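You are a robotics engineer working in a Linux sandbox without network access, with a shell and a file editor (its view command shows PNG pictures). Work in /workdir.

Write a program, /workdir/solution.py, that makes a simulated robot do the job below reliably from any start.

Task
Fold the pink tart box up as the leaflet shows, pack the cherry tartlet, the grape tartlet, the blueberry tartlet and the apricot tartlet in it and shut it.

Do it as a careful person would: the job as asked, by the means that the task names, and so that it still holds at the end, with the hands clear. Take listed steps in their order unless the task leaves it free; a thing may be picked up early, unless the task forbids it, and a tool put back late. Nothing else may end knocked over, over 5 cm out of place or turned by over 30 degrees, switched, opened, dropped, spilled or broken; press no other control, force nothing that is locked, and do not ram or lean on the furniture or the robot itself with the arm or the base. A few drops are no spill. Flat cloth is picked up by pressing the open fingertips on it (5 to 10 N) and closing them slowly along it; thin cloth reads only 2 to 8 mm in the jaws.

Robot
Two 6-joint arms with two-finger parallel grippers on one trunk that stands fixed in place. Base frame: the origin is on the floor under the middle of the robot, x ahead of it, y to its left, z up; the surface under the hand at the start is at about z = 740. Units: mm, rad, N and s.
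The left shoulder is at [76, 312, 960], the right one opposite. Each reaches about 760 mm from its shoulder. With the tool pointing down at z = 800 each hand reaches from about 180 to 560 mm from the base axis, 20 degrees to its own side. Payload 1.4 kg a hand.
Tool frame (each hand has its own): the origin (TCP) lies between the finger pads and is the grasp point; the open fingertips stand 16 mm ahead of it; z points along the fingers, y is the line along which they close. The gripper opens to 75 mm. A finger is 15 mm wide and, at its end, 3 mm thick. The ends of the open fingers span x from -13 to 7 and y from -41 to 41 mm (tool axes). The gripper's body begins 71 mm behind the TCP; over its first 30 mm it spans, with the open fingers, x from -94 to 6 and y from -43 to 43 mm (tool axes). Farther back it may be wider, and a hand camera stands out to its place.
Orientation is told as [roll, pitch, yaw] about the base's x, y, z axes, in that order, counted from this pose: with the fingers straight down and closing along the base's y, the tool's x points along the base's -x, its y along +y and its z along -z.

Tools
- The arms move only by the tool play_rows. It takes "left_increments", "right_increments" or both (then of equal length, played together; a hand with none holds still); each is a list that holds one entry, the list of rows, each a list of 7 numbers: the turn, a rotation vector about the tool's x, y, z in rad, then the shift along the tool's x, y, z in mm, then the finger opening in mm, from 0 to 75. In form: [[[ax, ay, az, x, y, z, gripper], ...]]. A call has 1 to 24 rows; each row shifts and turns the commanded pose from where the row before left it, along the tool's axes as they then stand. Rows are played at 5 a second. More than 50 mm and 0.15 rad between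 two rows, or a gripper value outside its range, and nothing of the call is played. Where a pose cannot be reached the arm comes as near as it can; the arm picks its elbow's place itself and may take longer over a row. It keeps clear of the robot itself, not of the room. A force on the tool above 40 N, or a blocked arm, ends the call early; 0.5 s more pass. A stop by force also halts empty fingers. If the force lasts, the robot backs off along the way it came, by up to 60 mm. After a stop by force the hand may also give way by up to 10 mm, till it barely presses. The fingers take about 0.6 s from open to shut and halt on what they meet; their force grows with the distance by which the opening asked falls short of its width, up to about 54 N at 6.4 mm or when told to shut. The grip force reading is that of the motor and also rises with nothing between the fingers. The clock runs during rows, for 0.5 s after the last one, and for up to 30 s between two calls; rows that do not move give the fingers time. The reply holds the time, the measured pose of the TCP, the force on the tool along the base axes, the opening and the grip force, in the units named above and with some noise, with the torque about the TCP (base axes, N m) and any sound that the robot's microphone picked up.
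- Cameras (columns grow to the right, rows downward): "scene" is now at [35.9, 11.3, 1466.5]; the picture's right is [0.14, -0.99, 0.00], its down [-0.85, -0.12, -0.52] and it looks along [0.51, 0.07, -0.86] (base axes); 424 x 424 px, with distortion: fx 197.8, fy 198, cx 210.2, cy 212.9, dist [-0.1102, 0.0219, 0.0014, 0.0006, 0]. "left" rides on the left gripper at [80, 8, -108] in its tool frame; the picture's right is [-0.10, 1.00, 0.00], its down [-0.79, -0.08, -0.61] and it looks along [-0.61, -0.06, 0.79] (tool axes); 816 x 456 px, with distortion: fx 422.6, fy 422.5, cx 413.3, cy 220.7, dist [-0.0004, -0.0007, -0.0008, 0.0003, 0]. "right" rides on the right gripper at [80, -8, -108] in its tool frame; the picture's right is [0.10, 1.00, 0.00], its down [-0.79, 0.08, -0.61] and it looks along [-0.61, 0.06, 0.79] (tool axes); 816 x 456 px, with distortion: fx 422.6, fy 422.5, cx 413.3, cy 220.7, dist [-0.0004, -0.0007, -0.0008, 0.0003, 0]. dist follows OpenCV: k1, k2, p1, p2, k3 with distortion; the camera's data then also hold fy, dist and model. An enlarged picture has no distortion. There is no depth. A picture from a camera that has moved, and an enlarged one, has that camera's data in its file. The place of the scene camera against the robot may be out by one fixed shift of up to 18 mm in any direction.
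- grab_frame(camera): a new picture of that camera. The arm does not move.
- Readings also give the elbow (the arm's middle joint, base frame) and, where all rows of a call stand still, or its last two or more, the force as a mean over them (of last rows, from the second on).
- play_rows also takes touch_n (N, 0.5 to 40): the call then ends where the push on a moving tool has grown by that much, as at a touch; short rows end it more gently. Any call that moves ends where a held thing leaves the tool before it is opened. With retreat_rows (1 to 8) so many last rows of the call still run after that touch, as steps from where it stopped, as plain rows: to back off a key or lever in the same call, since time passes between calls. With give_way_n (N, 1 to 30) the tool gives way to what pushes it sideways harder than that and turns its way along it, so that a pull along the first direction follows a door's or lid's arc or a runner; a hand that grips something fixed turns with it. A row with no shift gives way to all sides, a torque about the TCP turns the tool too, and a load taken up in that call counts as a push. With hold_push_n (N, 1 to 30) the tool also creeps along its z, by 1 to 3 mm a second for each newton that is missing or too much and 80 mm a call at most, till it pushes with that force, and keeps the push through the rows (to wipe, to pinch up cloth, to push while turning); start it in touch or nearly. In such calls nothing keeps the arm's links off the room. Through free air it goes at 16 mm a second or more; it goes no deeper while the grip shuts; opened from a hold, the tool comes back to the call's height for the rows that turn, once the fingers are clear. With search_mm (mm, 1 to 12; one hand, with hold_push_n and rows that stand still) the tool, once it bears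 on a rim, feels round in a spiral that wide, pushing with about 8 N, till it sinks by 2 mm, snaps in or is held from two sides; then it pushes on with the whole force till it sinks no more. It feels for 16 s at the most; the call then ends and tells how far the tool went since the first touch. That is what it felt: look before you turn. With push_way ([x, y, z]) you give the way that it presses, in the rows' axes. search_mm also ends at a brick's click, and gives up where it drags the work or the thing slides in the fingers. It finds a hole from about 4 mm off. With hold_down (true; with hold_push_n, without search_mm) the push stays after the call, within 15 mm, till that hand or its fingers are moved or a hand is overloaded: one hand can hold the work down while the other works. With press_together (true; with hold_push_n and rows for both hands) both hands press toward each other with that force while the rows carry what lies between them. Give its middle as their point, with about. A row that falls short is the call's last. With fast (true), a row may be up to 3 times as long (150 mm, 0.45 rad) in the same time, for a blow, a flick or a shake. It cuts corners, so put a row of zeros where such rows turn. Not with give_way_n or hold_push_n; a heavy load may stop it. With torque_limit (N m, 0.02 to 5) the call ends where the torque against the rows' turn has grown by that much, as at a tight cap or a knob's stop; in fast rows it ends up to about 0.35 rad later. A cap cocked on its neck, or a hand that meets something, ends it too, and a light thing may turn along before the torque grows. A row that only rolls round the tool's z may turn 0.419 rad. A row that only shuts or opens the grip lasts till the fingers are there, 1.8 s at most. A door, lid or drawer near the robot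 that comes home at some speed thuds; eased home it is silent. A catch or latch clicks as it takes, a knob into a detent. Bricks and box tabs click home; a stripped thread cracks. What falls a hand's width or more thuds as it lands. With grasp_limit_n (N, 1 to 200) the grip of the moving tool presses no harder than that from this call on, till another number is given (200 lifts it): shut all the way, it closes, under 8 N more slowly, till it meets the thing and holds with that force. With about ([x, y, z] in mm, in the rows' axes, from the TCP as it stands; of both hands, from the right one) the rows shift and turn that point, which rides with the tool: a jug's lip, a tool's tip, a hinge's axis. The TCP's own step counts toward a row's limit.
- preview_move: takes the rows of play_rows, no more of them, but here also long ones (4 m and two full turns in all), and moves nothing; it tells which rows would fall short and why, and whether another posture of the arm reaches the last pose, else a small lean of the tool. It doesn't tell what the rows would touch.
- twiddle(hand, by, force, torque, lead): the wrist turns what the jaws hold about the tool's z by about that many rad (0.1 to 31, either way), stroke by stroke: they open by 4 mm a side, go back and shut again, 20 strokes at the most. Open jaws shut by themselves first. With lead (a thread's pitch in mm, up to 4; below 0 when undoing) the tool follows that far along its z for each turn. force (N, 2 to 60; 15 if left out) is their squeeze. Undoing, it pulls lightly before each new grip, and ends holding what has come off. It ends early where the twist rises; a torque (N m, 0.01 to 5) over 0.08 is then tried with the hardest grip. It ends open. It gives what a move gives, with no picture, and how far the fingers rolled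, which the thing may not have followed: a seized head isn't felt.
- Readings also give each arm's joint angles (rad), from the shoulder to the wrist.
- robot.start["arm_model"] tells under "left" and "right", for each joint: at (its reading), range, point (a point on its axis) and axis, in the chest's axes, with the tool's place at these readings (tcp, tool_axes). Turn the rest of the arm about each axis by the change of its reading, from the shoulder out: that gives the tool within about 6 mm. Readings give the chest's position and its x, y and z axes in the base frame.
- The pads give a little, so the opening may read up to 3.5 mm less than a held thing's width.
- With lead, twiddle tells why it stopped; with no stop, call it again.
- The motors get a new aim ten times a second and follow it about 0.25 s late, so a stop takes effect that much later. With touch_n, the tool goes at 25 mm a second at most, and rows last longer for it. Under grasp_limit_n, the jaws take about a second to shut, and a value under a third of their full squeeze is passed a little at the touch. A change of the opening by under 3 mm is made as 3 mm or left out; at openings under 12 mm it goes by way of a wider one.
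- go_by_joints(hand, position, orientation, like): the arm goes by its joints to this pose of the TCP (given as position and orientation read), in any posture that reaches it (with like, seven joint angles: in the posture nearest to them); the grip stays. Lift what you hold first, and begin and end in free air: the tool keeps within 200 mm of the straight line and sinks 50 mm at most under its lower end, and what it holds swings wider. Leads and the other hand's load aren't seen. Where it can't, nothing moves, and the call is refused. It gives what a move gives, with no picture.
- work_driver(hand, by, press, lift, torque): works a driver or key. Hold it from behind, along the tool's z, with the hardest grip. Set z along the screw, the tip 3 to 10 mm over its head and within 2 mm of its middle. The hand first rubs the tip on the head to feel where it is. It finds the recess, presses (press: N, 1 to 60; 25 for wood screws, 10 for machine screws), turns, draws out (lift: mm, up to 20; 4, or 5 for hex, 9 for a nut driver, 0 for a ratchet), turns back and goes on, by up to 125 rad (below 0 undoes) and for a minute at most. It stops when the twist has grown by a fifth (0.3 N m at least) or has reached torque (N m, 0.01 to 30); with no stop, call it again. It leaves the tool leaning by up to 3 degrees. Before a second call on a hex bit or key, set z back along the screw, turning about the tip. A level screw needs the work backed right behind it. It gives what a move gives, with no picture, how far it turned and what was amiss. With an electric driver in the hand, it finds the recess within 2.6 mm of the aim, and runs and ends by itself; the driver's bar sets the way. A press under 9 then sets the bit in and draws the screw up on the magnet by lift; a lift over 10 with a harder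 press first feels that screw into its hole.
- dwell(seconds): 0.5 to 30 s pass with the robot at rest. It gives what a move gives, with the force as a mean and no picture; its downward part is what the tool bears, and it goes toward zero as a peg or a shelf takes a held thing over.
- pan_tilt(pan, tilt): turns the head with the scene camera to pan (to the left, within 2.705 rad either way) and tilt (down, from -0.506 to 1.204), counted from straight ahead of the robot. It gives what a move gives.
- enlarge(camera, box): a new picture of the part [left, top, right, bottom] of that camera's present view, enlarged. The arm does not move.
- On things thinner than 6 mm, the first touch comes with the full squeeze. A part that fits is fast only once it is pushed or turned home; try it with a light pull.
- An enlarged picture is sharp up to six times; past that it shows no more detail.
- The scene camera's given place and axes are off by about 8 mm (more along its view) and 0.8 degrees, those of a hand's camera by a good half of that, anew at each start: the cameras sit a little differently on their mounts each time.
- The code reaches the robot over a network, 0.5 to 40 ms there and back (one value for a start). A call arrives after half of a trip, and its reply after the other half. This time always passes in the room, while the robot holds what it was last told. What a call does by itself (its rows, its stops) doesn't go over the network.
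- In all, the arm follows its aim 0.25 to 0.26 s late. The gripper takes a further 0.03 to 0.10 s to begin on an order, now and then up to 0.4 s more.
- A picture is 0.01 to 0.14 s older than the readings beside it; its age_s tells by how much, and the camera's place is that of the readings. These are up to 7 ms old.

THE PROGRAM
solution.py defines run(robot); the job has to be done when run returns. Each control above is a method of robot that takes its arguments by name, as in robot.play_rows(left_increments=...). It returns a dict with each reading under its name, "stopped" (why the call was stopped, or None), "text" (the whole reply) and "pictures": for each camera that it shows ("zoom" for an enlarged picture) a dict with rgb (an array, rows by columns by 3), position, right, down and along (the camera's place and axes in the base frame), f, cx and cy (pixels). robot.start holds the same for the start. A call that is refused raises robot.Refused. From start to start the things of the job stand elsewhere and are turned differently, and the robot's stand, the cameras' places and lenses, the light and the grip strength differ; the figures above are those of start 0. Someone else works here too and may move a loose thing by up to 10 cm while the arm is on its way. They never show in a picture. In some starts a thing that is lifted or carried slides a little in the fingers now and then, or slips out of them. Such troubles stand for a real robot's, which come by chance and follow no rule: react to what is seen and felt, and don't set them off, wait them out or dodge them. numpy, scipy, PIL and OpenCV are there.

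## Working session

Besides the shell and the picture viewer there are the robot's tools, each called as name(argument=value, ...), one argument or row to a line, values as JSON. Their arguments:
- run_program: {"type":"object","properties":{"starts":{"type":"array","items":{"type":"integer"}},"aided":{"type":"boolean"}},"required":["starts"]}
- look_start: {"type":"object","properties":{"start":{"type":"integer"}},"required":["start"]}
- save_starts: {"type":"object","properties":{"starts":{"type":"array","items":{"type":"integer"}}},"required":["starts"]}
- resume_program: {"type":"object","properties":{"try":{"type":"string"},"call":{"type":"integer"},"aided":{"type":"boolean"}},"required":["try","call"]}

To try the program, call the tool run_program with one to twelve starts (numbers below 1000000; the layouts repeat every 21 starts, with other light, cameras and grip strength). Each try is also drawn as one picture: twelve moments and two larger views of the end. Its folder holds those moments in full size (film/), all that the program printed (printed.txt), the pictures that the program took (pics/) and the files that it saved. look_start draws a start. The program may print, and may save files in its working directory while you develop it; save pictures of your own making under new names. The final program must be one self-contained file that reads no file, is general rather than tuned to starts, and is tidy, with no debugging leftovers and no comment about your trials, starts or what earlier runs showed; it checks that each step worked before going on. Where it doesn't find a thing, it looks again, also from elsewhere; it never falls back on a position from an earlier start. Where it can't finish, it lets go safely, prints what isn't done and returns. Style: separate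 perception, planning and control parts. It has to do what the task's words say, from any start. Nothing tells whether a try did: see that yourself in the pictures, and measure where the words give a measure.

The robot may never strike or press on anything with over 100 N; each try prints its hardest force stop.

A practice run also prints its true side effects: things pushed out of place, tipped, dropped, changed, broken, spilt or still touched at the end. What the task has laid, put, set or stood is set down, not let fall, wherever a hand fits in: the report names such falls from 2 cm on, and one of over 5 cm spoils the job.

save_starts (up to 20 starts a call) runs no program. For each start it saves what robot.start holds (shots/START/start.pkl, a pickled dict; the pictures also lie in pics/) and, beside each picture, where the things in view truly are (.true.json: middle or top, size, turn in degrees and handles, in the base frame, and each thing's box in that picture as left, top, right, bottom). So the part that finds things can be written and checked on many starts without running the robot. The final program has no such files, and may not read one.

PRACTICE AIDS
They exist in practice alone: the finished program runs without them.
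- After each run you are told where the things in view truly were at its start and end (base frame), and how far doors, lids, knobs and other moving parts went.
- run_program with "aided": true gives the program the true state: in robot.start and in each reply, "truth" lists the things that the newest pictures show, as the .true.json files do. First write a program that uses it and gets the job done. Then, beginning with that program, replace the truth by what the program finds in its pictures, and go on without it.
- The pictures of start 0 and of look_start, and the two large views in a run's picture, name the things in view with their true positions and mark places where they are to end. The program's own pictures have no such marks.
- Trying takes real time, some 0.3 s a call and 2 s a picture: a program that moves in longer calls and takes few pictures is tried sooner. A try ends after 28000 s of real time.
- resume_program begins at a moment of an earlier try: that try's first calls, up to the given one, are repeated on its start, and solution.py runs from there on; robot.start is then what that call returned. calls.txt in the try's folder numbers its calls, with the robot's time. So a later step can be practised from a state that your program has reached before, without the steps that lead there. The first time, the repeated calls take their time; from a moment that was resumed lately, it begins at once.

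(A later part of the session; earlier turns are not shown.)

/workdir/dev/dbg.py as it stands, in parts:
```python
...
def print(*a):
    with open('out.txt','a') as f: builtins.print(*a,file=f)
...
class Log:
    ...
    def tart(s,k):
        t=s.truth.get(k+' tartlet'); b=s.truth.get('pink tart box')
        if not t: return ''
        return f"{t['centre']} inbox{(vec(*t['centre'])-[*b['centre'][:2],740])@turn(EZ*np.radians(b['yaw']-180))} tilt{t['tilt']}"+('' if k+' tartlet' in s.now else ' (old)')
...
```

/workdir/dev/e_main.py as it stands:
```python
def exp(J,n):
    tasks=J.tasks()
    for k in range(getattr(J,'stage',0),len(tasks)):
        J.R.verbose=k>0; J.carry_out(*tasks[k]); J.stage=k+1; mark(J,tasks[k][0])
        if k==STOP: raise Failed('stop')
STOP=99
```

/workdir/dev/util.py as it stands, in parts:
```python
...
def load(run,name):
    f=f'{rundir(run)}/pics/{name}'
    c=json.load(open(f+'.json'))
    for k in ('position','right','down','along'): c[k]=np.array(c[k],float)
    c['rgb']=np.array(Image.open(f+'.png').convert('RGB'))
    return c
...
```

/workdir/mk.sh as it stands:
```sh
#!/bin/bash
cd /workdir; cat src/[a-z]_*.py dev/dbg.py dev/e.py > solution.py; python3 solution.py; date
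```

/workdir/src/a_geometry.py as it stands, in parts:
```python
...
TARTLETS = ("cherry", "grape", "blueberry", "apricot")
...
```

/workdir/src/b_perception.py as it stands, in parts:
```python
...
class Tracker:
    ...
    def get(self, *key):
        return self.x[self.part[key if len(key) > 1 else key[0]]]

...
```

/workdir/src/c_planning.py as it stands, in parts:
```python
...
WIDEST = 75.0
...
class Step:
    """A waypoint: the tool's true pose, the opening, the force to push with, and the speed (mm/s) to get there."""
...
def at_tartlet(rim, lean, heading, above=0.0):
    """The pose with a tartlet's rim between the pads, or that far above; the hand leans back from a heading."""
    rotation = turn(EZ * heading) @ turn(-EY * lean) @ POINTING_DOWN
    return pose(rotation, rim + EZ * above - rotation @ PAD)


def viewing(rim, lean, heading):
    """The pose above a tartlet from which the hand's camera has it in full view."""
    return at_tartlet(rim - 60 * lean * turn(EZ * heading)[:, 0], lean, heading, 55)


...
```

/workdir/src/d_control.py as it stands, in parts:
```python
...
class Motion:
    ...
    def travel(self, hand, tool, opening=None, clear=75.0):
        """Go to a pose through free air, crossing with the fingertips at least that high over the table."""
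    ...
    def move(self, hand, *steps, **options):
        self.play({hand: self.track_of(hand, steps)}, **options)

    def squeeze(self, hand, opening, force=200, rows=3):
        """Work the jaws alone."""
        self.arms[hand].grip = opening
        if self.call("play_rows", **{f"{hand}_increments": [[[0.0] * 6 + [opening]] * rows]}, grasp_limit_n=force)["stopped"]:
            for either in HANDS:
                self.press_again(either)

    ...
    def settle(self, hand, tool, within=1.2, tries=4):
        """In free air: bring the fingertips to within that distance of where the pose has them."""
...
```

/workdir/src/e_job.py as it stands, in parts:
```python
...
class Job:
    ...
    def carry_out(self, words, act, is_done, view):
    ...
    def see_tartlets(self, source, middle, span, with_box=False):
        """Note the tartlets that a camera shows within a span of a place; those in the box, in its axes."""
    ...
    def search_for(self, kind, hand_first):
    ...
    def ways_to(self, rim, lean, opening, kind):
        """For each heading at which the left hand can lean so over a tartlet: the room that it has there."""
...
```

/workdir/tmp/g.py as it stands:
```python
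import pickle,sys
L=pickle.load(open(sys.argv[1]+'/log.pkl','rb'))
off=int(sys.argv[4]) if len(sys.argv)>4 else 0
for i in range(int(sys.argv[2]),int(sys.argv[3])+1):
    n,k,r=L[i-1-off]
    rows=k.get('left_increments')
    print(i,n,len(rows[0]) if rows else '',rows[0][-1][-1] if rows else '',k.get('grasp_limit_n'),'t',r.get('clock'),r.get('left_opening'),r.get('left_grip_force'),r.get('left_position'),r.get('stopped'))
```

```bash
cd /workdir; python3 tmp/g.py runs/082_start51 502 600 | cut -c1-150 | awk '{ if ($0 !~ /grab_frame|enlarge/) print }'
```

```text
503 play_rows 3 72.0 None t 870.7 71.9 0.2 [416.1, 184.1, 774.0] None
504 play_rows 1 72.0 None t 871.4 71.9 0.0 [416.6, 179.6, 774.0] None
505 play_rows 3 59 200 t 872.8 58.9 0.0 [416.0, 178.8, 773.4] None
506 play_rows 3 52.4 200 t 873.9 52.2 0.7 [415.9, 178.7, 773.3] None
507 play_rows 3 45.8 200 t 875.8 46.4 0.1 [415.4, 177.9, 772.9] None
508 play_rows 3 42.6 200 t 877.6 40.3 5.6 [415.4, 177.8, 772.9] None
509 play_rows 4 42.6 None t 879.0 42.3 4.2 [414.7, 180.6, 805.8] None
510 play_rows 16 42.6 None t 883.0 42.3 4.6 [408.3, -103.6, 832.6] None
512 play_rows 4 42.6 None t 884.5 42.3 3.8 [402.1, -99.0, 778.3] None
513 play_rows 1 42.6 None t 885.2 42.3 3.9 [403.9, -97.0, 780.1] None
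514 play_rows 1 42.6 None t 886.0 42.3 3.8 [408.1, -100.9, 795.6] None
515 play_rows 1 42.6 None t 886.8 42.3 3.4 [408.0, -100.9, 794.9] None
516 play_rows 4 42.6 None t 888.1 42.3 4.5 [406.7, -100.1, 768.3] None
517 play_rows 4 58.0 3.5 t 890.1 58.3 0.0 [407.6, -99.6, 768.6] None
518 play_rows 6 75.0 200 t 892.4 75.1 0.1 [408.2, -83.3, 829.3] None
520 play_rows 13 75.0 None t 898.5 75.1 0.0 [463.4, 253.5, 825.3] None
522 play_rows 3 72.0 None t 899.7 71.9 0.1 [467.5, 253.5, 797.6] None
523 play_rows 1 72.0 None t 900.5 71.9 0.1 [467.1, 251.3, 798.2] None
524 play_rows 1 72.0 None t 901.2 71.9 0.1 [469.4, 253.2, 799.4] None
526 play_rows 3 72.0 None t 902.4 71.9 0.0 [469.4, 254.0, 774.0] None
527 play_rows 1 72.0 None t 903.2 71.9 0.1 [467.4, 249.1, 770.9] None
528 play_rows 1 72.0 None t 904.0 71.9 0.1 [469.7, 250.1, 774.8] None
529 play_rows 3 59 200 t 905.3 58.9 0.1 [469.8, 250.5, 775.0] None
530 play_rows 3 52.4 200 t 906.5 52.2 0.6 [469.8, 250.3, 775.1] None
531 play_rows 3 45.8 200 t 907.8 46.1 1.6 [469.9, 250.3, 775.3] None
532 play_rows 3 42.6 200 t 908.6 42.0 0.0 [470.1, 250.4, 775.4] stopped in row 2 (left hand): the held thing left the tool; the commanded pose is now 
533 play_rows 3 39.4 200 t 909.5 38.3 5.1 [469.9, 250.4, 774.8] stopped in row 2 (left hand): the held thing left the tool; the commanded pose is now 
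534 play_rows 4 39.4 None t 910.8 38.3 6.3 [469.8, 252.5, 803.3] None
535 play_rows 20 39.4 None t 915.4 38.3 6.2 [342.5, -103.9, 834.3] None
537 play_rows 4 39.4 None t 917.0 38.3 5.8 [340.8, -102.9, 791.7] None
538 play_rows 4 39.4 None t 918.3 38.3 5.6 [341.5, -104.1, 771.0] None
539 play_rows 1 39.4 None t 919.0 38.3 6.2 [341.7, -103.7, 770.9] None
540 play_rows 1 39.4 None t 919.8 38.3 5.6 [340.7, -104.5, 770.7] None
541 play_rows 4 58.0 3.5 t 921.3 58.3 0.1 [337.0, -101.8, 764.1] None
542 play_rows 7 75.0 200 t 923.8 75.1 0.0 [335.5, -97.2, 828.0] None
544 play_rows 16 75.0 None t 930.7 75.1 0.0 [319.9, 240.5, 837.5] None
546 play_rows 5 72.0 None t 932.3 71.9 0.1 [337.2, 241.9, 797.3] None
547 play_rows 1 72.0 None t 933.1 71.9 0.0 [338.4, 242.3, 798.0] None
548 play_rows 1 72.0 None t 933.8 71.9 0.0 [337.7, 242.9, 799.6] None
550 play_rows 3 72.0 None t 935.0 71.9 0.1 [336.2, 243.2, 771.6] None
551 play_rows 1 72.0 None t 935.8 71.9 0.1 [341.1, 239.6, 774.8] None
552 play_rows 1 72.0 None t 936.5 71.9 0.1 [339.7, 241.0, 776.6] None
553 play_rows 3 59 200 t 937.8 58.9 0.0 [337.5, 242.5, 775.4] None
554 play_rows 3 52.4 200 t 939.2 52.2 0.3 [337.4, 242.6, 775.5] None
555 play_rows 3 45.8 200 t 941.0 44.4 4.7 [337.1, 243.0, 775.9] None
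556 play_rows 4 45.8 None t 942.4 44.4 4.9 [341.2, 243.7, 810.1] None
557 play_rows 22 45.8 None t 947.3 44.4 5.2 [348.8, -167.9, 835.8] None
559 play_rows 4 45.8 None t 948.8 44.4 4.7 [345.5, -165.1, 793.9] None
560 play_rows 4 45.8 None t 950.2 44.4 5.6 [345.0, -166.1, 773.3] None
561 play_rows 1 45.8 None t 951.0 44.7 7.7 [345.7, -165.9, 772.6] None
562 play_rows 1 45.8 None t 951.7 44.4 5.6 [345.8, -166.1, 770.6] None
563 play_rows 4 58.0 3.5 t 953.7 58.3 0.2 [346.5, -166.0, 771.7] None
564 play_rows 7 75.0 200 t 956.1 75.1 0.1 [356.0, -143.0, 832.0] None
566 play_rows 17 75.0 None t 963.4 75.1 0.0 [359.0, 312.0, 830.3] None
568 play_rows 5 72.0 None t 965.1 71.9 0.0 [392.3, 313.3, 796.9] None
570 play_rows 3 72.0 None t 966.3 71.9 0.1 [389.5, 314.8, 771.4] None
571 play_rows 1 72.0 None t 967.0 71.9 0.1 [392.1, 312.8, 772.9] None
572 play_rows 3 59 200 t 968.4 58.9 0.1 [392.7, 312.3, 773.2] None
573 play_rows 3 52.4 200 t 969.7 52.2 0.3 [392.5, 312.3, 773.2] None
574 play_rows 3 45.8 200 t 971.1 46.7 3.1 [392.4, 312.1, 773.0] stopped in row 2 (left hand): the held thing left the tool; the commanded pose is now 
575 play_rows 4 45.8 None t 972.1 45.8 0.1 [393.1, 312.5, 788.6] stopped in row 2 (left hand): the held thing left the tool; the commanded pose is now
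576 play_rows 3 45.8 None t 973.2 45.8 0.0 [396.7, 312.1, 809.7] None
577 play_rows 24 45.8 None t 978.6 45.8 0.0 [404.2, -148.2, 835.1] None
578 play_rows 1 45.8 None t 979.3 45.8 0.0 [411.3, -170.7, 838.1] None
579 play_rows 9 65.8 200 t 981.7 65.8 0.0 [363.2, -102.5, 885.4] None
580 go_by_joints   None t 982.5 65.8 0.1 [359.7, -99.3, 891.9] None
581 play_rows 23 65.8 None t 987.6 65.8 0.0 [234.0, 430.7, 951.7] None
583 play_rows 11 75.0 None t 993.9 74.8 0.0 [361.2, 309.0, 825.5] None
585 play_rows 6 72.0 None t 995.7 71.9 0.0 [400.3, 312.9, 790.2] None
586 play_rows 1 72.0 None t 996.5 71.9 0.1 [402.0, 311.7, 791.2] None
587 play_rows 1 72.0 None t 997.3 71.9 0.0 [395.3, 311.1, 788.5] None
589 play_rows 3 72.0 None t 998.5 71.9 0.1 [395.6, 310.5, 769.4] None
590 play_rows 1 72.0 None t 999.3 71.9 0.1 [400.3, 313.5, 769.2] None
591 play_rows 3 59 200 t 1000.6 58.9 0.0 [401.7, 313.9, 769.3] None
592 play_rows 3 52.4 200 t 1002.0 51.9 0.4 [402.2, 313.9, 769.3] None
593 play_rows 3 45.8 200 t 1003.3 47.0 0.1 [402.7, 313.3, 769.5] stopped in row 3 (left hand): the held thing left the tool; the commanded pose is now
594 play_rows 3 42.6 200 t 1004.9 41.2 4.6 [402.7, 313.4, 769.6] None
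595 play_rows 4 42.6 None t 1006.2 41.2 4.6 [405.2, 313.8, 803.7] None
596 play_rows 24 42.6 None t 1011.6 41.2 4.8 [405.6, -148.0, 833.6] None
597 play_rows 1 42.6 None t 1012.4 41.2 4.4 [411.3, -169.6, 836.3] None
599 play_rows 4 42.6 None t 1013.8 41.2 4.4 [408.7, -168.8, 793.6] None
600 play_rows 4 42.6 None t 1015.2 41.2 5.0 [408.3, -170.0, 772.2] None
```

```bash
cd /workdir; diff <(sed -n '/def holds_tartlet/,/def move_tartlet/p' bak/src_080/e_job.py) <(sed -n '/def holds_tartlet/,/def move_tartlet/p' src/e_job.py); sed -n '/def take_tartlet/,/def move_tartlet/p' bak/src_080/e_job.py; grep -h "held" runs/079_*/out.txt runs/080_*/out.txt | cut -c1-40 | head -60
```

```text
2c2
<         return self.eyes.carrying and 36 < self.arms["left"].opening < 50
---
>         return self.eyes.carrying and self.arms["left"].grip_force > 1.2
5c5,8
<         """Returns whether the tartlet was where it had been seen, and is now held."""
---
>         """Returns whether the tartlet was where it had been seen, and is now held.
> 
>         The jaws go to set openings, so that the pastry's own give bounds their force.
>         """
15,25c18,20
<         motion.squeeze("left", RELEASED)
<         for above in (0, 2.5, 5):
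<             if above:
<                 motion.move("left", Step(at_tartlet(expected, lean, heading, above), rows=2))
<             for _ in range(5):
<                 before = arm.opening
<                 motion.squeeze("left", 0, GENTLE, 7)
<                 if before - arm.opening < 0.7:
<                     break
<             print('  held', arm.opening, arm.grip_force, self.R.tart(kind))
<             if arm.opening < 47.5:
---
>         for opening in (59, 52.4, 45.8, 42.6, 39.4):
>             motion.squeeze("left", opening)
>             if opening < 46 and arm.grip_force > 2.6:
26a22
>         print('  held', opening, arm.opening, arm.grip_force, self.R.tart(kind))
48c44,46
<         self.eyes.look("left")
---
>         if self.eyes.look("left") < 0.55 and self.place_in_box(goal()) is not None:
>             self.find_box(AT_WHOLE)
>             raise Failed("the box has moved")
50,53c48,52
<         motion.move("left", Step(over_goal(24), speed=50))
<         motion.settle("left", over_goal(24), 1.5, 3)
<         motion.move("left", Step(over_goal(1), speed=30))
<         motion.settle("left", over_goal(-1), 2, 2)
---
>         for above, final, speed, within, tries in ((24, 24, 50, 1.5, 3), (1, -1, 30, 2, 2)):
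>             motion.move("left", Step(over_goal(above), speed=speed))
>             motion.settle("left", over_goal(final), within, tries)
>             if motion.tool("left")[2, 3] > over_goal(final + 8)[2, 3]:
>                 raise Failed("something is in the way")
    def take_tartlet(self, kind, lean, heading):
        """Returns whether the tartlet was where it had been seen, and is now held."""
        motion, arm, expected = self.motion, self.arms["left"], self.loose.pop(kind)
        motion.travel("left", viewing(expected, lean, heading), WIDEST)
        for above, span, within in ((24, 140, 28), (0, 60, 8)):
            seen = kind in self.see_tartlets("left", expected, span) and kind in self.loose
            if not seen or np.linalg.norm(self.loose[kind][:2] - expected[:2]) > within or not clears_trunk(at_tartlet(self.loose[kind] + 6 * EX, lean, heading)):
                return False
            expected = self.loose[kind]
            motion.move("left", Step(at_tartlet(expected, lean, heading, above), 72, speed=50))
            motion.settle("left", at_tartlet(expected, lean, heading, above), 1.5, 2)
        motion.squeeze("left", RELEASED)
        for above in (0, 2.5, 5):
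            if above:
                motion.move("left", Step(at_tartlet(expected, lean, heading, above), rows=2))
            for _ in range(5):
                before = arm.opening
                motion.squeeze("left", 0, GENTLE, 7)
                if before - arm.opening < 0.7:
                    break
            print('  held', arm.opening, arm.grip_force, self.R.tart(kind))
            if arm.opening < 47.5:
                break
        self.vacated.append(self.loose.pop(kind))
        self.eyes.carrying = True
        if not self.holds_tartlet():
            raise Failed("the fingers did not close on it")
        return True

    def set_down_tartlet(self, goal, lean, heading):
        """Carry the held tartlet low over the table to where goal tells its rim is to be, and let go of it there."""
        motion = self.motion

        def over_goal(above):
            return at_tartlet(goal(), lean, heading, above)

        lifted, hover = pose(position=EZ * 34) @ motion.aim("left"), over_goal(CARRIED)
        way = np.linalg.norm((hover - lifted)[:2, 3]) + 1
        motion.move("left", Step(lifted, speed=50))
        motion.regain("left")
        motion.move("left", Step(pose(position=-EZ * 10) @ blend(lifted, hover, max(1 - 170 / way, 0)), speed=110),
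                    Step(pose(position=EZ * 4) @ blend(hover, pose(lifted[:3, :3], (*lifted[:2, 3], hover[2, 3])), min(130 / way, 1))), Step(hover, speed=80))
        if not self.holds_tartlet():
            raise Failed("it slipped out of the fingers")
        self.eyes.look("left")
        print('  over', self.R.tart(self.kind))
        motion.move("left", Step(over_goal(24), speed=50))
        motion.settle("left", over_goal(24), 1.5, 3)
        motion.move("left", Step(over_goal(1), speed=30))
        motion.settle("left", over_goal(-1), 2, 2)
        print('  down', self.R.tart(self.kind))
        motion.squeeze("left", RELEASED, GENTLE, 4)
        self.eyes.carrying = False
        motion.move("left", Step(over_goal(25), speed=40), Step(over_goal(55), speed=70),
                    Step(viewing(goal() + 10 * EZ, lean, heading), WIDEST), grasp_limit_n=200)
        self.see_tartlets("left", goal(), 110, with_box=True)
        print('  set', self.R.tart(self.kind))

    def move_tartlet(self, kind, goal, lean, taking, setting):
  held 47.5 2.8 [408.0, 191.0, 762.0] in
  held 47.5 2.2 [409.0, 190.0, 764.0] in
  held 47.5 3.3 [408.0, 190.0, 766.0] in
  held 47.5 3.0 [332.0, 233.0, 762.0] in
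  held 47.5 3.1 [331.0, 233.0, 762.0] in
  held 47.5 3.2 [331.0, 233.0, 764.0] in
  held 43.9 5.6 [358.0, 101.0, 763.0] in
  held 47.5 2.4 [282.0, 144.0, 762.0] in
  held 47.5 2.6 [295.0, 132.0, 768.0] in
  held 47.5 1.9 [295.0, 132.0, 768.0] in
  held 44.3 5.6 [368.0, 183.0, 762.0] in
  held 47.5 2.7 [383.0, 264.0, 762.0] in
  held 47.5 2.6 [381.0, 264.0, 763.0] in
  held 47.5 2.0 [381.0, 264.0, 764.0] in
  held 47.2 2.8 [274.0, 199.0, 762.0] in
  held 43.2 6.1 [284.0, 282.0, 762.0] in
  held 47.5 3.1 [422.0, 185.0, 762.0] in
  held 47.5 2.0 [421.0, 186.0, 762.0] in
  held 47.5 2.3 [422.0, 186.0, 768.0] in
  held 47.5 1.9 [473.0, 252.0, 762.0] in
  held 47.5 2.6 [469.0, 253.0, 764.0] in
  held 47.5 2.3 [473.0, 252.0, 768.0] in
  held 46.4 3.0 [453.0, 191.0, 762.0] in
  held 47.5 2.7 [340.0, 242.0, 762.0] in
  held 47.5 2.6 [342.0, 241.0, 765.0] in
  held 47.5 2.4 [346.0, 240.0, 770.0] in
  held 47.5 3.1 [393.0, 315.0, 762.0] in
  held 47.5 2.3 [389.0, 315.0, 763.0] in
  held 47.5 2.2 [392.0, 315.0, 767.0] in
  held 41.4 6.6 [345.0, 257.0, 762.0] in
  held 46.2 2.7 [269.0, 295.0, 762.0] in
  held 42.6 6.0 [302.0, 169.0, 762.0] in
  held 43.6 4.8 [223.0, 205.0, 762.0] in
  held 47.4 2.0 [349.0, 257.0, 762.0] in
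  held 44.3 4.5 [582.0, 197.0, 762.0] in
  held 47.7 2.3 [618.0, 245.0, 763.0] in
  held 47.7 1.7 [618.0, 245.0, 763.0] in
  held 47.7 2.2 [619.0, 245.0, 764.0] in
  held 43.3 5.2 [528.0, 149.0, 762.0] in
  held 44.3 4.9 [519.0, 235.0, 762.0] in
```

```bash
cd /workdir; ls runs/080_start32 | grep -v '^look\|^o0\|^cp' ; cat runs/080_start32/printed.txt | head; tail -3 runs/080_start32/calls.txt; for d in runs/07[6-9]_* runs/080_*; do if grep -q held $d/out.txt 2>/dev/null; then echo "$d: $(grep -E '^  held|slipped|did not close' $d/out.txt | awk '{if($1=="held") printf "%s/%s ", $2,$3; else printf "SLIP "}')"; fi; done; python3 - <<'E'
import pickle
L=pickle.load(open('/workdir/runs/082_start51/log.pkl','rb'))
print([t for t in L[508][2]['truth'] if 'tartlet' in t['name']] if L[508][2].get('truth') else L[508][2].keys())
print([t for t in L[518][2]['truth'] if 'tartlet' in t['name']])
E
```

```text
calls.txt
film.png
log.pkl
out.txt
printed.txt
solution.py
737 1185.9 s play_rows
738 1188.6 s play_rows
739 1188.6 s enlarge
runs/077_start2: 47.5/2.5 47.5/2.4 47.5/2.7 47.5/2.3 47.5/3.0 47.6/2.4 47.5/2.7 47.5/3.3 47.5/2.5 47.5/2.5 47.5/3.2 47.5/2.6 
runs/077_start6: 47.9/2.4 47.9/2.0 47.9/2.2 47.5/2.5 47.2/1.7 47.5/2.6 47.5/2.6 47.5/2.6 42.9/5.3 
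runs/078_start24: 45.4/3.9 44.9/3.9 47.4/2.2 47.7/2.3 43.5/5.5 
runs/078_start25: 47.5/2.9 47.5/3.0 47.5/2.6 47.5/2.8 47.5/2.8 47.5/2.9 47.2/2.1 
runs/078_start30: 47.5/2.4 47.5/2.5 47.5/2.4 44.3/4.7 46.8/3.4 
runs/078_start39: 45.2/2.9 44.1/5.2 44.1/3.7 44.5/3.9 
runs/078_start40: 47.2/2.3 47.7/3.0 47.7/2.5 47.7/2.6 47.5/2.6 47.5/2.0 47.5/2.2 47.2/3.3 
runs/080_start25: 47.5/2.8 47.5/2.2 47.5/3.3 47.5/3.0 47.5/3.1 47.5/3.2 43.9/5.6 47.5/2.4 47.5/2.6 47.5/1.9 
runs/080_start28: 44.3/5.6 47.5/2.7 47.5/2.6 47.5/2.0 47.2/2.8 43.2/6.1 
runs/080_start30: 47.5/3.1 47.5/2.0 47.5/2.3 47.5/1.9 47.5/2.6 47.5/2.3 SLIP 46.4/3.0 47.5/2.7 47.5/2.6 47.5/2.4 47.5/3.1 47.5/2.3 47.5/2.2 
runs/080_start32: 41.4/6.6 46.2/2.7 42.6/6.0 43.6/4.8 47.4/2.0 
runs/080_start33: 44.3/4.5 47.7/2.3 47.7/1.7 47.7/2.2 43.3/5.2 44.3/4.9 
[{'name': 'cherry tartlet', 'centre': [418.0, 181.0, 794.0], 'size': [54.0, 53.0, 20.0], 'yaw': 54.0, 'tilt': 0, 'foot_top_z': [784.0, 804.0]}, {'name': 'grape tartlet', 'centre': [473.0, 251.0, 762.0], 'size': [54.0, 53.0, 20.0], 'yaw': 76.0, 'tilt': 0, 'foot_top_z': [752.0, 772.0]}, {'name': 'blueberry tartlet', 'centre': [342.0, 244.0, 762.0], 'size': [54.0, 53.0, 20.0], 'yaw': 99.0, 'tilt': 0, 'foot_top_z': [752.0, 772.0]}, {'name': 'apricot tartlet', 'centre': [394.0, 312.0, 762.0], 'size': [54.0, 53.0, 20.0], 'yaw': 122.0, 'tilt': 0, 'foot_top_z': [752.0, 772.0]}]
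[{'name': 'cherry tartlet', 'centre': [412.0, -98.0, 753.0], 'size': [54.0, 53.0, 20.0], 'yaw': -10.0, 'tilt': 0, 'foot_top_z': [743.0, 763.0]}, {'name': 'grape tartlet', 'centre': [473.0, 251.0, 762.0], 'size': [54.0, 53.0, 20.0], 'yaw': 76.0, 'tilt': 0, 'foot_top_z': [752.0, 772.0]}, {'name': 'blueberry tartlet', 'centre': [342.0, 244.0, 762.0], 'size': [54.0, 53.0, 20.0], 'yaw': 99.0, 'tilt': 0, 'foot_top_z': [752.0, 772.0]}, {'name': 'apricot tartlet', 'centre': [394.0, 312.0, 762.0], 'size': [54.0, 53.0, 20.0], 'yaw': 122.0, 'tilt': 0, 'foot_top_z': [752.0, 772.0]}]
```

```bash
cd /workdir; cat > tmp/g2.py <<'E'
import pickle,sys,glob
for d in sys.argv[1:]:
    try: L=pickle.load(open(d+'/log.pkl','rb'))
    except Exception: continue
    o=''; on=False
    for i,(n,k,r) in enumerate(L):
        rows=k.get('left_increments')
        if not rows: continue
        g=rows[0][-1][-1]; lim=k.get('grasp_limit_n')
        if g==0 and lim is not None and lim<4 and not on: on=True; o+=f'\n  #{i+1} from {prev}:'
        if on:
            if g!=0: on=False
            else: o+=f" {'S' if lim else 'm'}{r['left_opening']}/{r['left_grip_force']}"+('!' if r['stopped'] else '')
        prev=r['left_opening']
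    print(d,o)
E
python3 tmp/g2.py runs/080_* runs/078_start24 runs/078_start39 runs/078_start30| cut -c1-230
```

```text
runs/080_start25 
  #502 from 58.0: S47.5/2.6 S47.5/2.8 m47.5/2.6 S47.5/2.2 m47.5/3.0 S47.5/3.3 m47.5/2.9 m47.5/2.9 m47.5/2.7 m47.5/2.5 m47.5/3.2 m47.5/3.1 m47.5/2.6 m47.5/2.7 m47.5/2.9
  #531 from 57.6: S47.5/2.4 S47.5/3.0 m47.5/3.0 S47.5/3.1 m47.5/2.8 S47.5/3.2 m47.5/2.3 m47.5/2.6 m47.5/3.3 m47.5/2.3 m47.5/2.8 m47.5/2.4 m47.5/2.9 m47.5/3.0 m47.5/3.2
  #560 from 58.0: S44.6/1.9 S43.9/5.2 S43.9/5.6 m43.9/5.1 m43.9/5.4 m43.9/5.6 m43.9/5.7 m43.9/5.5 m43.9/5.2 m44.3/7.1 m43.9/5.7! m43.9/6.2
  #586 from 58.0: S47.5/1.9 S47.5/2.4 m47.5/2.1 S47.5/2.6 m47.5/2.3 S47.5/1.9 m47.5/2.2 m47.5/2.1 m47.5/2.4 m47.5/2.6 m47.5/3.0 m47.5/2.7 m47.5/2.1 m47.5/3.0 m47.5/2.2
runs/080_start28 
  #548 from 58.0: S44.3/5.0 S44.3/5.6 m44.3/5.2 m44.3/5.3 m44.3/5.5 m44.3/5.7 m44.3/5.8 m44.3/5.4
  #570 from 58.0: S47.5/2.7 S47.5/2.7 m47.5/2.4 S47.5/2.6 m47.5/2.8 S47.5/2.0 m47.5/2.7 m47.5/2.5 m47.5/2.7 m47.5/3.0 m47.5/2.1 m47.5/2.7 m47.5/1.9 m47.5/2.3 m47.5/3.0
  #599 from 57.6: S47.2/2.6 S47.2/2.8 m47.2/2.5 m47.2/2.4 m47.2/3.4 m47.2/2.7 m47.2/2.9 m47.2/3.0
  #620 from 58.0: S43.2/6.2 S43.2/6.1 m43.2/6.7 m43.2/5.9 m43.2/5.7 m43.2/6.4 m43.2/6.3 m43.2/6.2 m43.2/6.2 m43.6/6.7 m43.6/5.9 m43.2/6.4
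runs/080_start30 
  #510 from 57.6: S47.5/2.5 S47.5/3.1 m47.5/2.5 S47.5/2.0 m47.5/2.6 S47.5/2.3 m47.5/2.1 m47.5/2.4 m47.5/2.3 m47.5/2.7 m47.5/2.3 m47.5/2.6 m47.5/2.6 m47.5/2.3 m47.5/2.6
  #535 from 58.0: S47.5/2.2 S47.5/1.9 m47.5/2.5 S47.5/2.6 m47.5/1.8 S47.5/2.3 m47.5/2.1 m31.0/0.1! m0.0/41.0
  #556 from 58.0: S46.4/3.7 S46.4/3.0 m46.4/3.5 m46.4/3.3 m46.4/3.7 m46.4/3.2 m46.4/3.3 m46.4/3.6 m46.4/3.2 m46.4/3.4 m46.4/2.8
  #582 from 58.0: S47.5/2.3 S47.5/2.7 m47.5/2.2 S47.5/2.6 m47.5/2.4 S47.5/2.4 m47.5/3.0 m47.5/2.2 m47.5/2.3 m47.5/2.6 m47.5/2.2 m47.5/3.0 m47.5/2.4 m47.5/3.0
  #609 from 57.6: S47.5/3.0 S47.5/3.1 m47.5/2.6 S47.5/2.3 m47.5/2.8 S47.5/2.2 m47.5/2.6 m47.5/2.6 m47.5/2.5 m47.5/2.8 m47.5/2.5 m47.5/2.5 m47.5/2.2 m47.5/2.5 m47.5/2.5 m47.5/2.1
runs/080_start32 
  #564 from 57.9: S41.4/7.4 S41.4/6.6 m42.1/0.7 m39.2/8.5 m38.9/6.8 m38.9/6.8 m38.9/6.6 m39.3/5.8 m39.4/6.8 m39.4/6.1
  #588 from 58.0: S46.2/3.3 S46.2/2.7 m46.2/3.2 m46.2/2.9 m46.2/2.4 m46.2/3.0 m46.2/2.5 m46.2/3.1 m46.1/3.3 m46.2/2.7 m46.2/2.7
  #612 from 58.0: S42.6/6.1 S42.6/6.0 m42.6/5.6 m42.6/5.4 m42.6/5.5 m42.6/5.4 m42.6/5.8 m42.6/5.5 m42.6/5.7 m42.6/5.9 m42.7/5.8
  #637 from 57.6: S43.6/4.7 S43.6/4.8 m43.6/5.3 m43.6/5.1 m43.6/5.3 m43.6/5.0 m43.6/4.5 m43.6/5.5 m43.6/4.9 m43.6/5.2 m43.7/5.6
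  #661 from 57.8: S47.4/2.3 S47.4/2.0 m47.4/2.3 m47.4/2.3 m47.4/2.5 m47.4/2.7 m47.4/2.2 m47.5/3.5 m47.4/2.2 m47.4/2.1
runs/080_start33 
  #552 from 58.0: S44.3/4.5 S44.3/4.5 m44.3/4.8 m44.3/4.5 m44.3/4.1 m44.3/4.6 m44.3/4.8 m44.3/4.1 m44.5/5.0 m44.5/4.3
  #579 from 58.0: S47.7/2.5 S47.7/2.3 m47.7/1.9 S47.7/1.7 m47.7/1.7 S47.7/2.2 m47.7/1.9 m45.4/3.8 m45.4/3.6 m45.4/3.1 m45.4/3.5 m45.4/3.2 m45.6/4.4 m45.6/3.9 m45.4/4.2
  #606 from 57.6: S43.3/6.1 S43.3/5.2 m43.3/6.0 m43.3/5.4 m43.3/5.9 m43.3/5.6 m43.3/5.9 m43.3/5.7 m43.3/5.3 m43.3/6.4 m43.3/6.0
  #629 from 58.0: S44.3/5.1 S44.3/4.9 m44.1/5.5 m44.1/4.8 m44.1/4.1 m44.1/5.6 m44.1/4.9 m44.1/4.6 m44.1/3.9
runs/080_start35 
runs/078_start24 
  #519 from 58.3: S45.4/3.3 S45.4/3.9 m45.4/3.0 m45.4/3.1 m45.4/3.9 m45.4/3.2 m45.4/3.2 m45.4/3.0 m45.6/3.6 m45.4/3.4 m45.4/3.9
  #543 from 57.4: S44.9/4.4 S44.9/3.9 m44.9/4.2 m44.9/4.3 m44.9/4.8 m44.9/4.6 m44.9/4.3 m44.9/4.0 m44.9/5.6 m44.9/4.3
  #567 from 57.8: S47.4/2.2 S47.4/2.2 m47.4/2.9 m47.4/2.5 m47.4/2.3 m47.4/2.2 m47.4/2.8 m47.4/2.7 m47.4/2.9 m47.4/2.0 m47.4/2.0
  #592 from 58.0: S47.7/2.2 S47.7/2.3 m47.2/13.5 S43.5/5.8 S43.5/5.5 m43.5/5.9 m43.5/5.5 m43.5/5.9 m43.5/5.9 m43.5/5.8 m43.5/5.3 m43.5/5.4
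runs/078_start39 
  #514 from 58.1: S45.2/3.1 S45.2/2.9 m45.2/3.0 m45.2/3.0 m45.2/2.8 m45.2/3.0 m45.2/3.3 m45.2/3.0 m45.2/2.9 m45.2/3.2 m45.2/4.8
  #539 from 58.1: S44.1/4.5 S44.1/5.2 m44.1/4.6 m44.1/4.8 m44.1/4.2 m44.1/5.0 m44.1/4.2 m44.1/5.3
  #561 from 58.1: S44.1/3.1 S44.1/3.7 m44.1/3.7 m44.1/3.5 m44.1/3.8 m44.1/2.9 m44.1/3.7 m44.1/4.0 m44.1/4.0
  #584 from 58.1: S44.5/4.2 S44.5/3.9 m44.5/4.1 m44.5/3.4 m44.5/4.0 m44.5/3.7 m44.5/3.9 m44.5/4.5 m44.5/3.8 m44.5/4.6 m44.5/5.0
runs/078_start30 
  #556 from 58.0: S47.5/2.5 S47.5/2.4 m47.5/2.5 S47.5/2.5 m47.5/2.1 S47.5/2.4 m47.5/2.3 m47.5/2.0 m45.4/10.4 m44.3/4.5 m44.3/4.1 m44.3/5.5 m44.3/5.2 m44.3/5.2
  #584 from 58.0: S44.3/5.0 S44.3/4.7 m44.3/4.6 m44.3/4.3 m44.3/4.5 m44.3/4.9 m44.3/4.5 m44.3/4.9 m44.3/4.9 m44.3/5.3
  #608 from 58.0: S46.8/3.0 S46.8/3.4 m46.8/2.7 m46.8/2.7 m46.8/3.3 m46.8/3.3 m46.8/2.6 m46.8/2.9 m46.8/3.4!
```

```bash
cd /workdir; grep -n "def close_to" -A22 runs/081_start30/solution.py; grep -n "close_to(" runs/081_start30/solution.py; cat > tmp/g3.py <<'E'
import pickle,sys,glob,re
for d in sys.argv[1:]:
    try: L=pickle.load(open(d+'/log.pkl','rb'))
    except Exception: continue
    o=''; on=False; prev=75
    for i,(n,k,r) in enumerate(L):
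        rows=k.get('left_increments')
        if not rows: continue
        g=rows[0][-1][-1]; lim=k.get('grasp_limit_n')
        if g<70 and pg==72 and not on: on=True; o+=f'\n  #{i+1}:'; c=0
        if on:
            c+=1
            if g>57 and c>2 or c>9: on=False
            else: o+=f" {g:.1f}"+(f"L{lim}" if lim else 'm')+f">{r['left_opening']}/{r['left_grip_force']}"+('!' if r['stopped'] else '')
        pg=g
    print(d,o)
E
sed -i 's/prev=75/pg=75/' tmp/g3.py; python3 tmp/g3.py runs/081_start{43,30,32,48}| cut -c1-200 | head -50
```

```text
1435:    def close_to(self, hand, first, last):
1436-        """Close the jaws slowly from one opening to another; a soft thing's own give then sets the force."""
1437-        self.arms[hand].grip = last
1438-        openings = [first, first, *np.linspace(first, last, 5).tolist(), last, last]
1439-        self.call("play_rows", **{f"{hand}_increments": [[[0.0] * 6 + [opening] for opening in openings]]}, grasp_limit_n=200)
1440-
1441-    def follow(self, hand, steps, most, within=np.inf, **options):
1442-        """Go through the steps one by one, making up after each for what resists.
1443-
1444-        Returns the steps that were reached, to within that distance, with no more than that much extra force.
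1445-        """
1446-        arm = self.arms[hand]
1447-        for count, step in enumerate(steps):
1448-            for _ in range(5):
1449-                before = arm.q
1450-                self.move(hand, step, trimmed=[hand], **options)
1451-                if np.linalg.norm(arm.correct(before)) > most:
1452-                    return steps[:count]
1453-                if np.linalg.norm(apply(self.tool(hand), step.point) - apply(step.tool, step.point)) < within:
1454-                    break
1455-        return steps
1456-
1457-    def follow_both(self, pairs, most, within):
1435:    def close_to(self, hand, first, last):
2095:        motion.close_to("left", RELEASED, GRIPPED)
runs/081_start43 
  #599: 44.6L200>44.5/4.5! 44.6m>44.5/3.9 44.6m>44.5/4.4 44.6m>44.5/4.2 44.6m>44.5/3.8 44.6m>44.5/4.2 44.6m>44.5/4.3 44.6m>44.5/4.6 44.6m>44.5/4.6
  #621: 44.6L200>44.3/3.6! 44.6m>44.3/3.7 44.6m>44.3/4.4 44.6m>44.3/3.8 44.6m>44.3/4.1 44.6m>44.3/3.8 44.6m>44.3/3.9 44.6m>44.3/3.5 44.6m>44.6/4.7
  #644: 44.6L200>44.2/4.0! 44.6m>44.2/3.8 44.6m>44.2/4.3 44.6m>44.2/4.6 44.6m>44.2/4.9 44.6m>44.2/4.2 44.6m>44.2/3.6 44.6m>44.2/3.9 44.6m>44.3/4.8
  #667: 44.6L200>45.0/0.0 65.0L200>65.0/0.1
  #678: 44.6L200>44.2/4.3! 44.6m>44.2/4.7 44.6m>44.2/4.5 44.6m>44.2/4.3 44.6m>44.2/4.0 44.6m>44.2/4.2 44.6m>44.2/4.4 44.6m>44.2/4.3 44.6m>44.0/3.8
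runs/081_start30 
  #501: 44.6L200>44.3/5.4! 44.6m>44.3/5.0 44.6m>44.3/4.9 44.6m>44.3/5.0 44.6m>44.3/5.6 44.6m>44.3/5.0 44.6m>44.3/5.1 44.6m>44.3/5.0 44.6m>44.3/5.1
  #524: 44.6L200>43.9/5.5! 44.6m>43.9/4.9 44.6m>43.9/5.4 44.6m>43.9/4.8 44.6m>43.9/4.5 44.6m>43.6/3.7 44.6m>43.9/4.9 44.6m>43.9/4.4 44.6m>44.3/7.2
  #563: 44.6L200>44.3/5.3! 44.6m>44.3/5.4 44.6m>44.3/5.5 44.6m>44.3/4.4 44.6m>43.2/0.0 44.6m>43.2/0.2 44.6m>43.2/0.7 44.6m>43.2/0.0 44.6m>43.2/0.5
  #602: 44.6L200>44.3/6.0! 44.6m>44.3/6.0 44.6m>44.3/5.8 44.6m>44.3/5.7 44.6m>44.3/5.8 44.6m>44.3/5.0 44.6m>44.3/5.7 44.6m>44.3/6.5 44.6m>43.9/4.9
runs/081_start32 
  #527: 44.6L200>43.5/5.6! 44.6m>43.5/5.5 44.6m>43.5/5.2 44.6m>43.5/5.4 44.6m>43.5/4.8 44.6m>43.5/5.4 44.6m>43.5/5.7 44.6m>43.5/5.2 44.6m>43.5/5.7
  #550: 44.6L200>43.3/5.7! 44.6m>43.5/6.0 44.6m>43.5/5.5 44.6m>43.5/5.8 44.6m>43.5/5.6 44.6m>43.5/5.6 44.6m>43.5/5.8 44.6m>43.3/6.1 44.6m>43.5/5.7
  #573: 44.6L200>43.5/5.0! 44.6m>43.5/5.9 44.6m>43.5/5.0 44.6m>43.3/3.5 44.6m>43.5/4.5 44.6m>43.6/5.9 44.6m>43.8/7.3 44.6m>43.5/4.8 44.6m>43.5/5.1
runs/081_start48 
  #528: 44.6L200>43.9/4.2! 44.6m>43.9/4.3 44.6m>43.9/4.2 44.6m>43.9/4.2 44.6m>43.9/4.2 44.6m>43.9/4.2 44.6m>43.9/4.1 44.6m>43.9/3.6 44.6m>43.9/3.9
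  #552: 44.6L200>43.9/4.3! 44.6m>43.5/4.8 44.6m>43.5/4.8 44.6m>43.9/5.2 44.6m>43.9/4.8 44.6m>43.5/4.2 44.6m>43.9/4.7 44.6m>43.9/4.8 44.6m>43.9/5.3
  #575: 44.6L200>44.2/3.3! 44.6m>44.2/3.8 44.6m>44.2/4.2 44.6m>44.2/4.3 44.6m>44.2/4.2 44.6m>44.2/4.1 44.6m>44.2/3.7 44.6m>44.2/4.1 44.6m>44.2/3.1
  #599: 44.6L200>43.9/3.7! 44.6m>43.9/3.7 44.6m>43.9/2.8
  #616: 44.6L200>44.9/2.7 44.6m>44.5/0.1! 44.6m>44.5/0.0 44.6m>44.5/0.1
  #640: 44.6L200>44.5/0.8! 64.5L200>64.6/0.0
  #661: 44.6L200>44.2/0.5 64.2L200>64.3/0.1
```

```bash
cd /workdir; cp dev/e.py dev/e_main.py; cat > dev/e.py <<'E'
def exp(J,n):
    tasks=J.tasks(); J.R.verbose=False
    J.carry_out(*tasks[0]); M=J.motion; arm=J.arms['left']
    J.search_for('cherry',False)
    for kind,(lim,target) in zip(TARTLETS,((3.5,45.5),(2,0),(2,45.5),(1,0))):
        if kind not in J.loose: J.search_for(kind,False)
        for lean in (0.2,0.3,0.1,0.4,0.5,0,-0.1,-0.2):
            w=J.ways_to(J.loose[kind],lean,70,kind)
            if w and max(w.values())>4: break
        heading=max(w,key=w.get); expected=J.loose[kind]
        M.travel("left", viewing(expected, lean, heading), WIDEST)
        for above,span in ((24,140),(0,60)):
            J.see_tartlets("left", expected, span); expected=J.loose[kind]
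            M.move("left", Step(at_tartlet(expected, lean, heading, above), 72, speed=50))
            M.settle("left", at_tartlet(expected, lean, heading, above), 1.5, 2)
        o=f'{kind} L{lim} T{target}:'
        for rep in range(8):
            M.squeeze('left',58 if rep%2==0 else 56.5)
            t=J.R.clock
            M.squeeze('left',target,lim,7); o+=f' {arm.opening}/{arm.grip_force}'+'!'*bool(J.R.last['stopped'])
            if rep<2:
                M.squeeze('left',target,lim,7); o+=f'>{arm.opening}/{arm.grip_force}'+'!'*bool(J.R.last['stopped'])
            if J.R.last['stopped']: M.move("left", Step(at_tartlet(expected, lean, heading, 0), speed=50))
        M.move("left", Step(at_tartlet(expected, lean, heading, 12), speed=50)); o+=f' lifted {arm.opening}/{arm.grip_force} {J.R.tart(kind)[:22]}'
        M.move("left", Step(at_tartlet(expected, lean, heading, 0), speed=30))
        print('RES',o)
        M.squeeze('left',58,3.5,4)
        M.move("left", Step(at_tartlet(expected, lean, heading, 55), 70, speed=70), grasp_limit_n=200)
E
./mk.sh
```

```text
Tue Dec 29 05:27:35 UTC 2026
```

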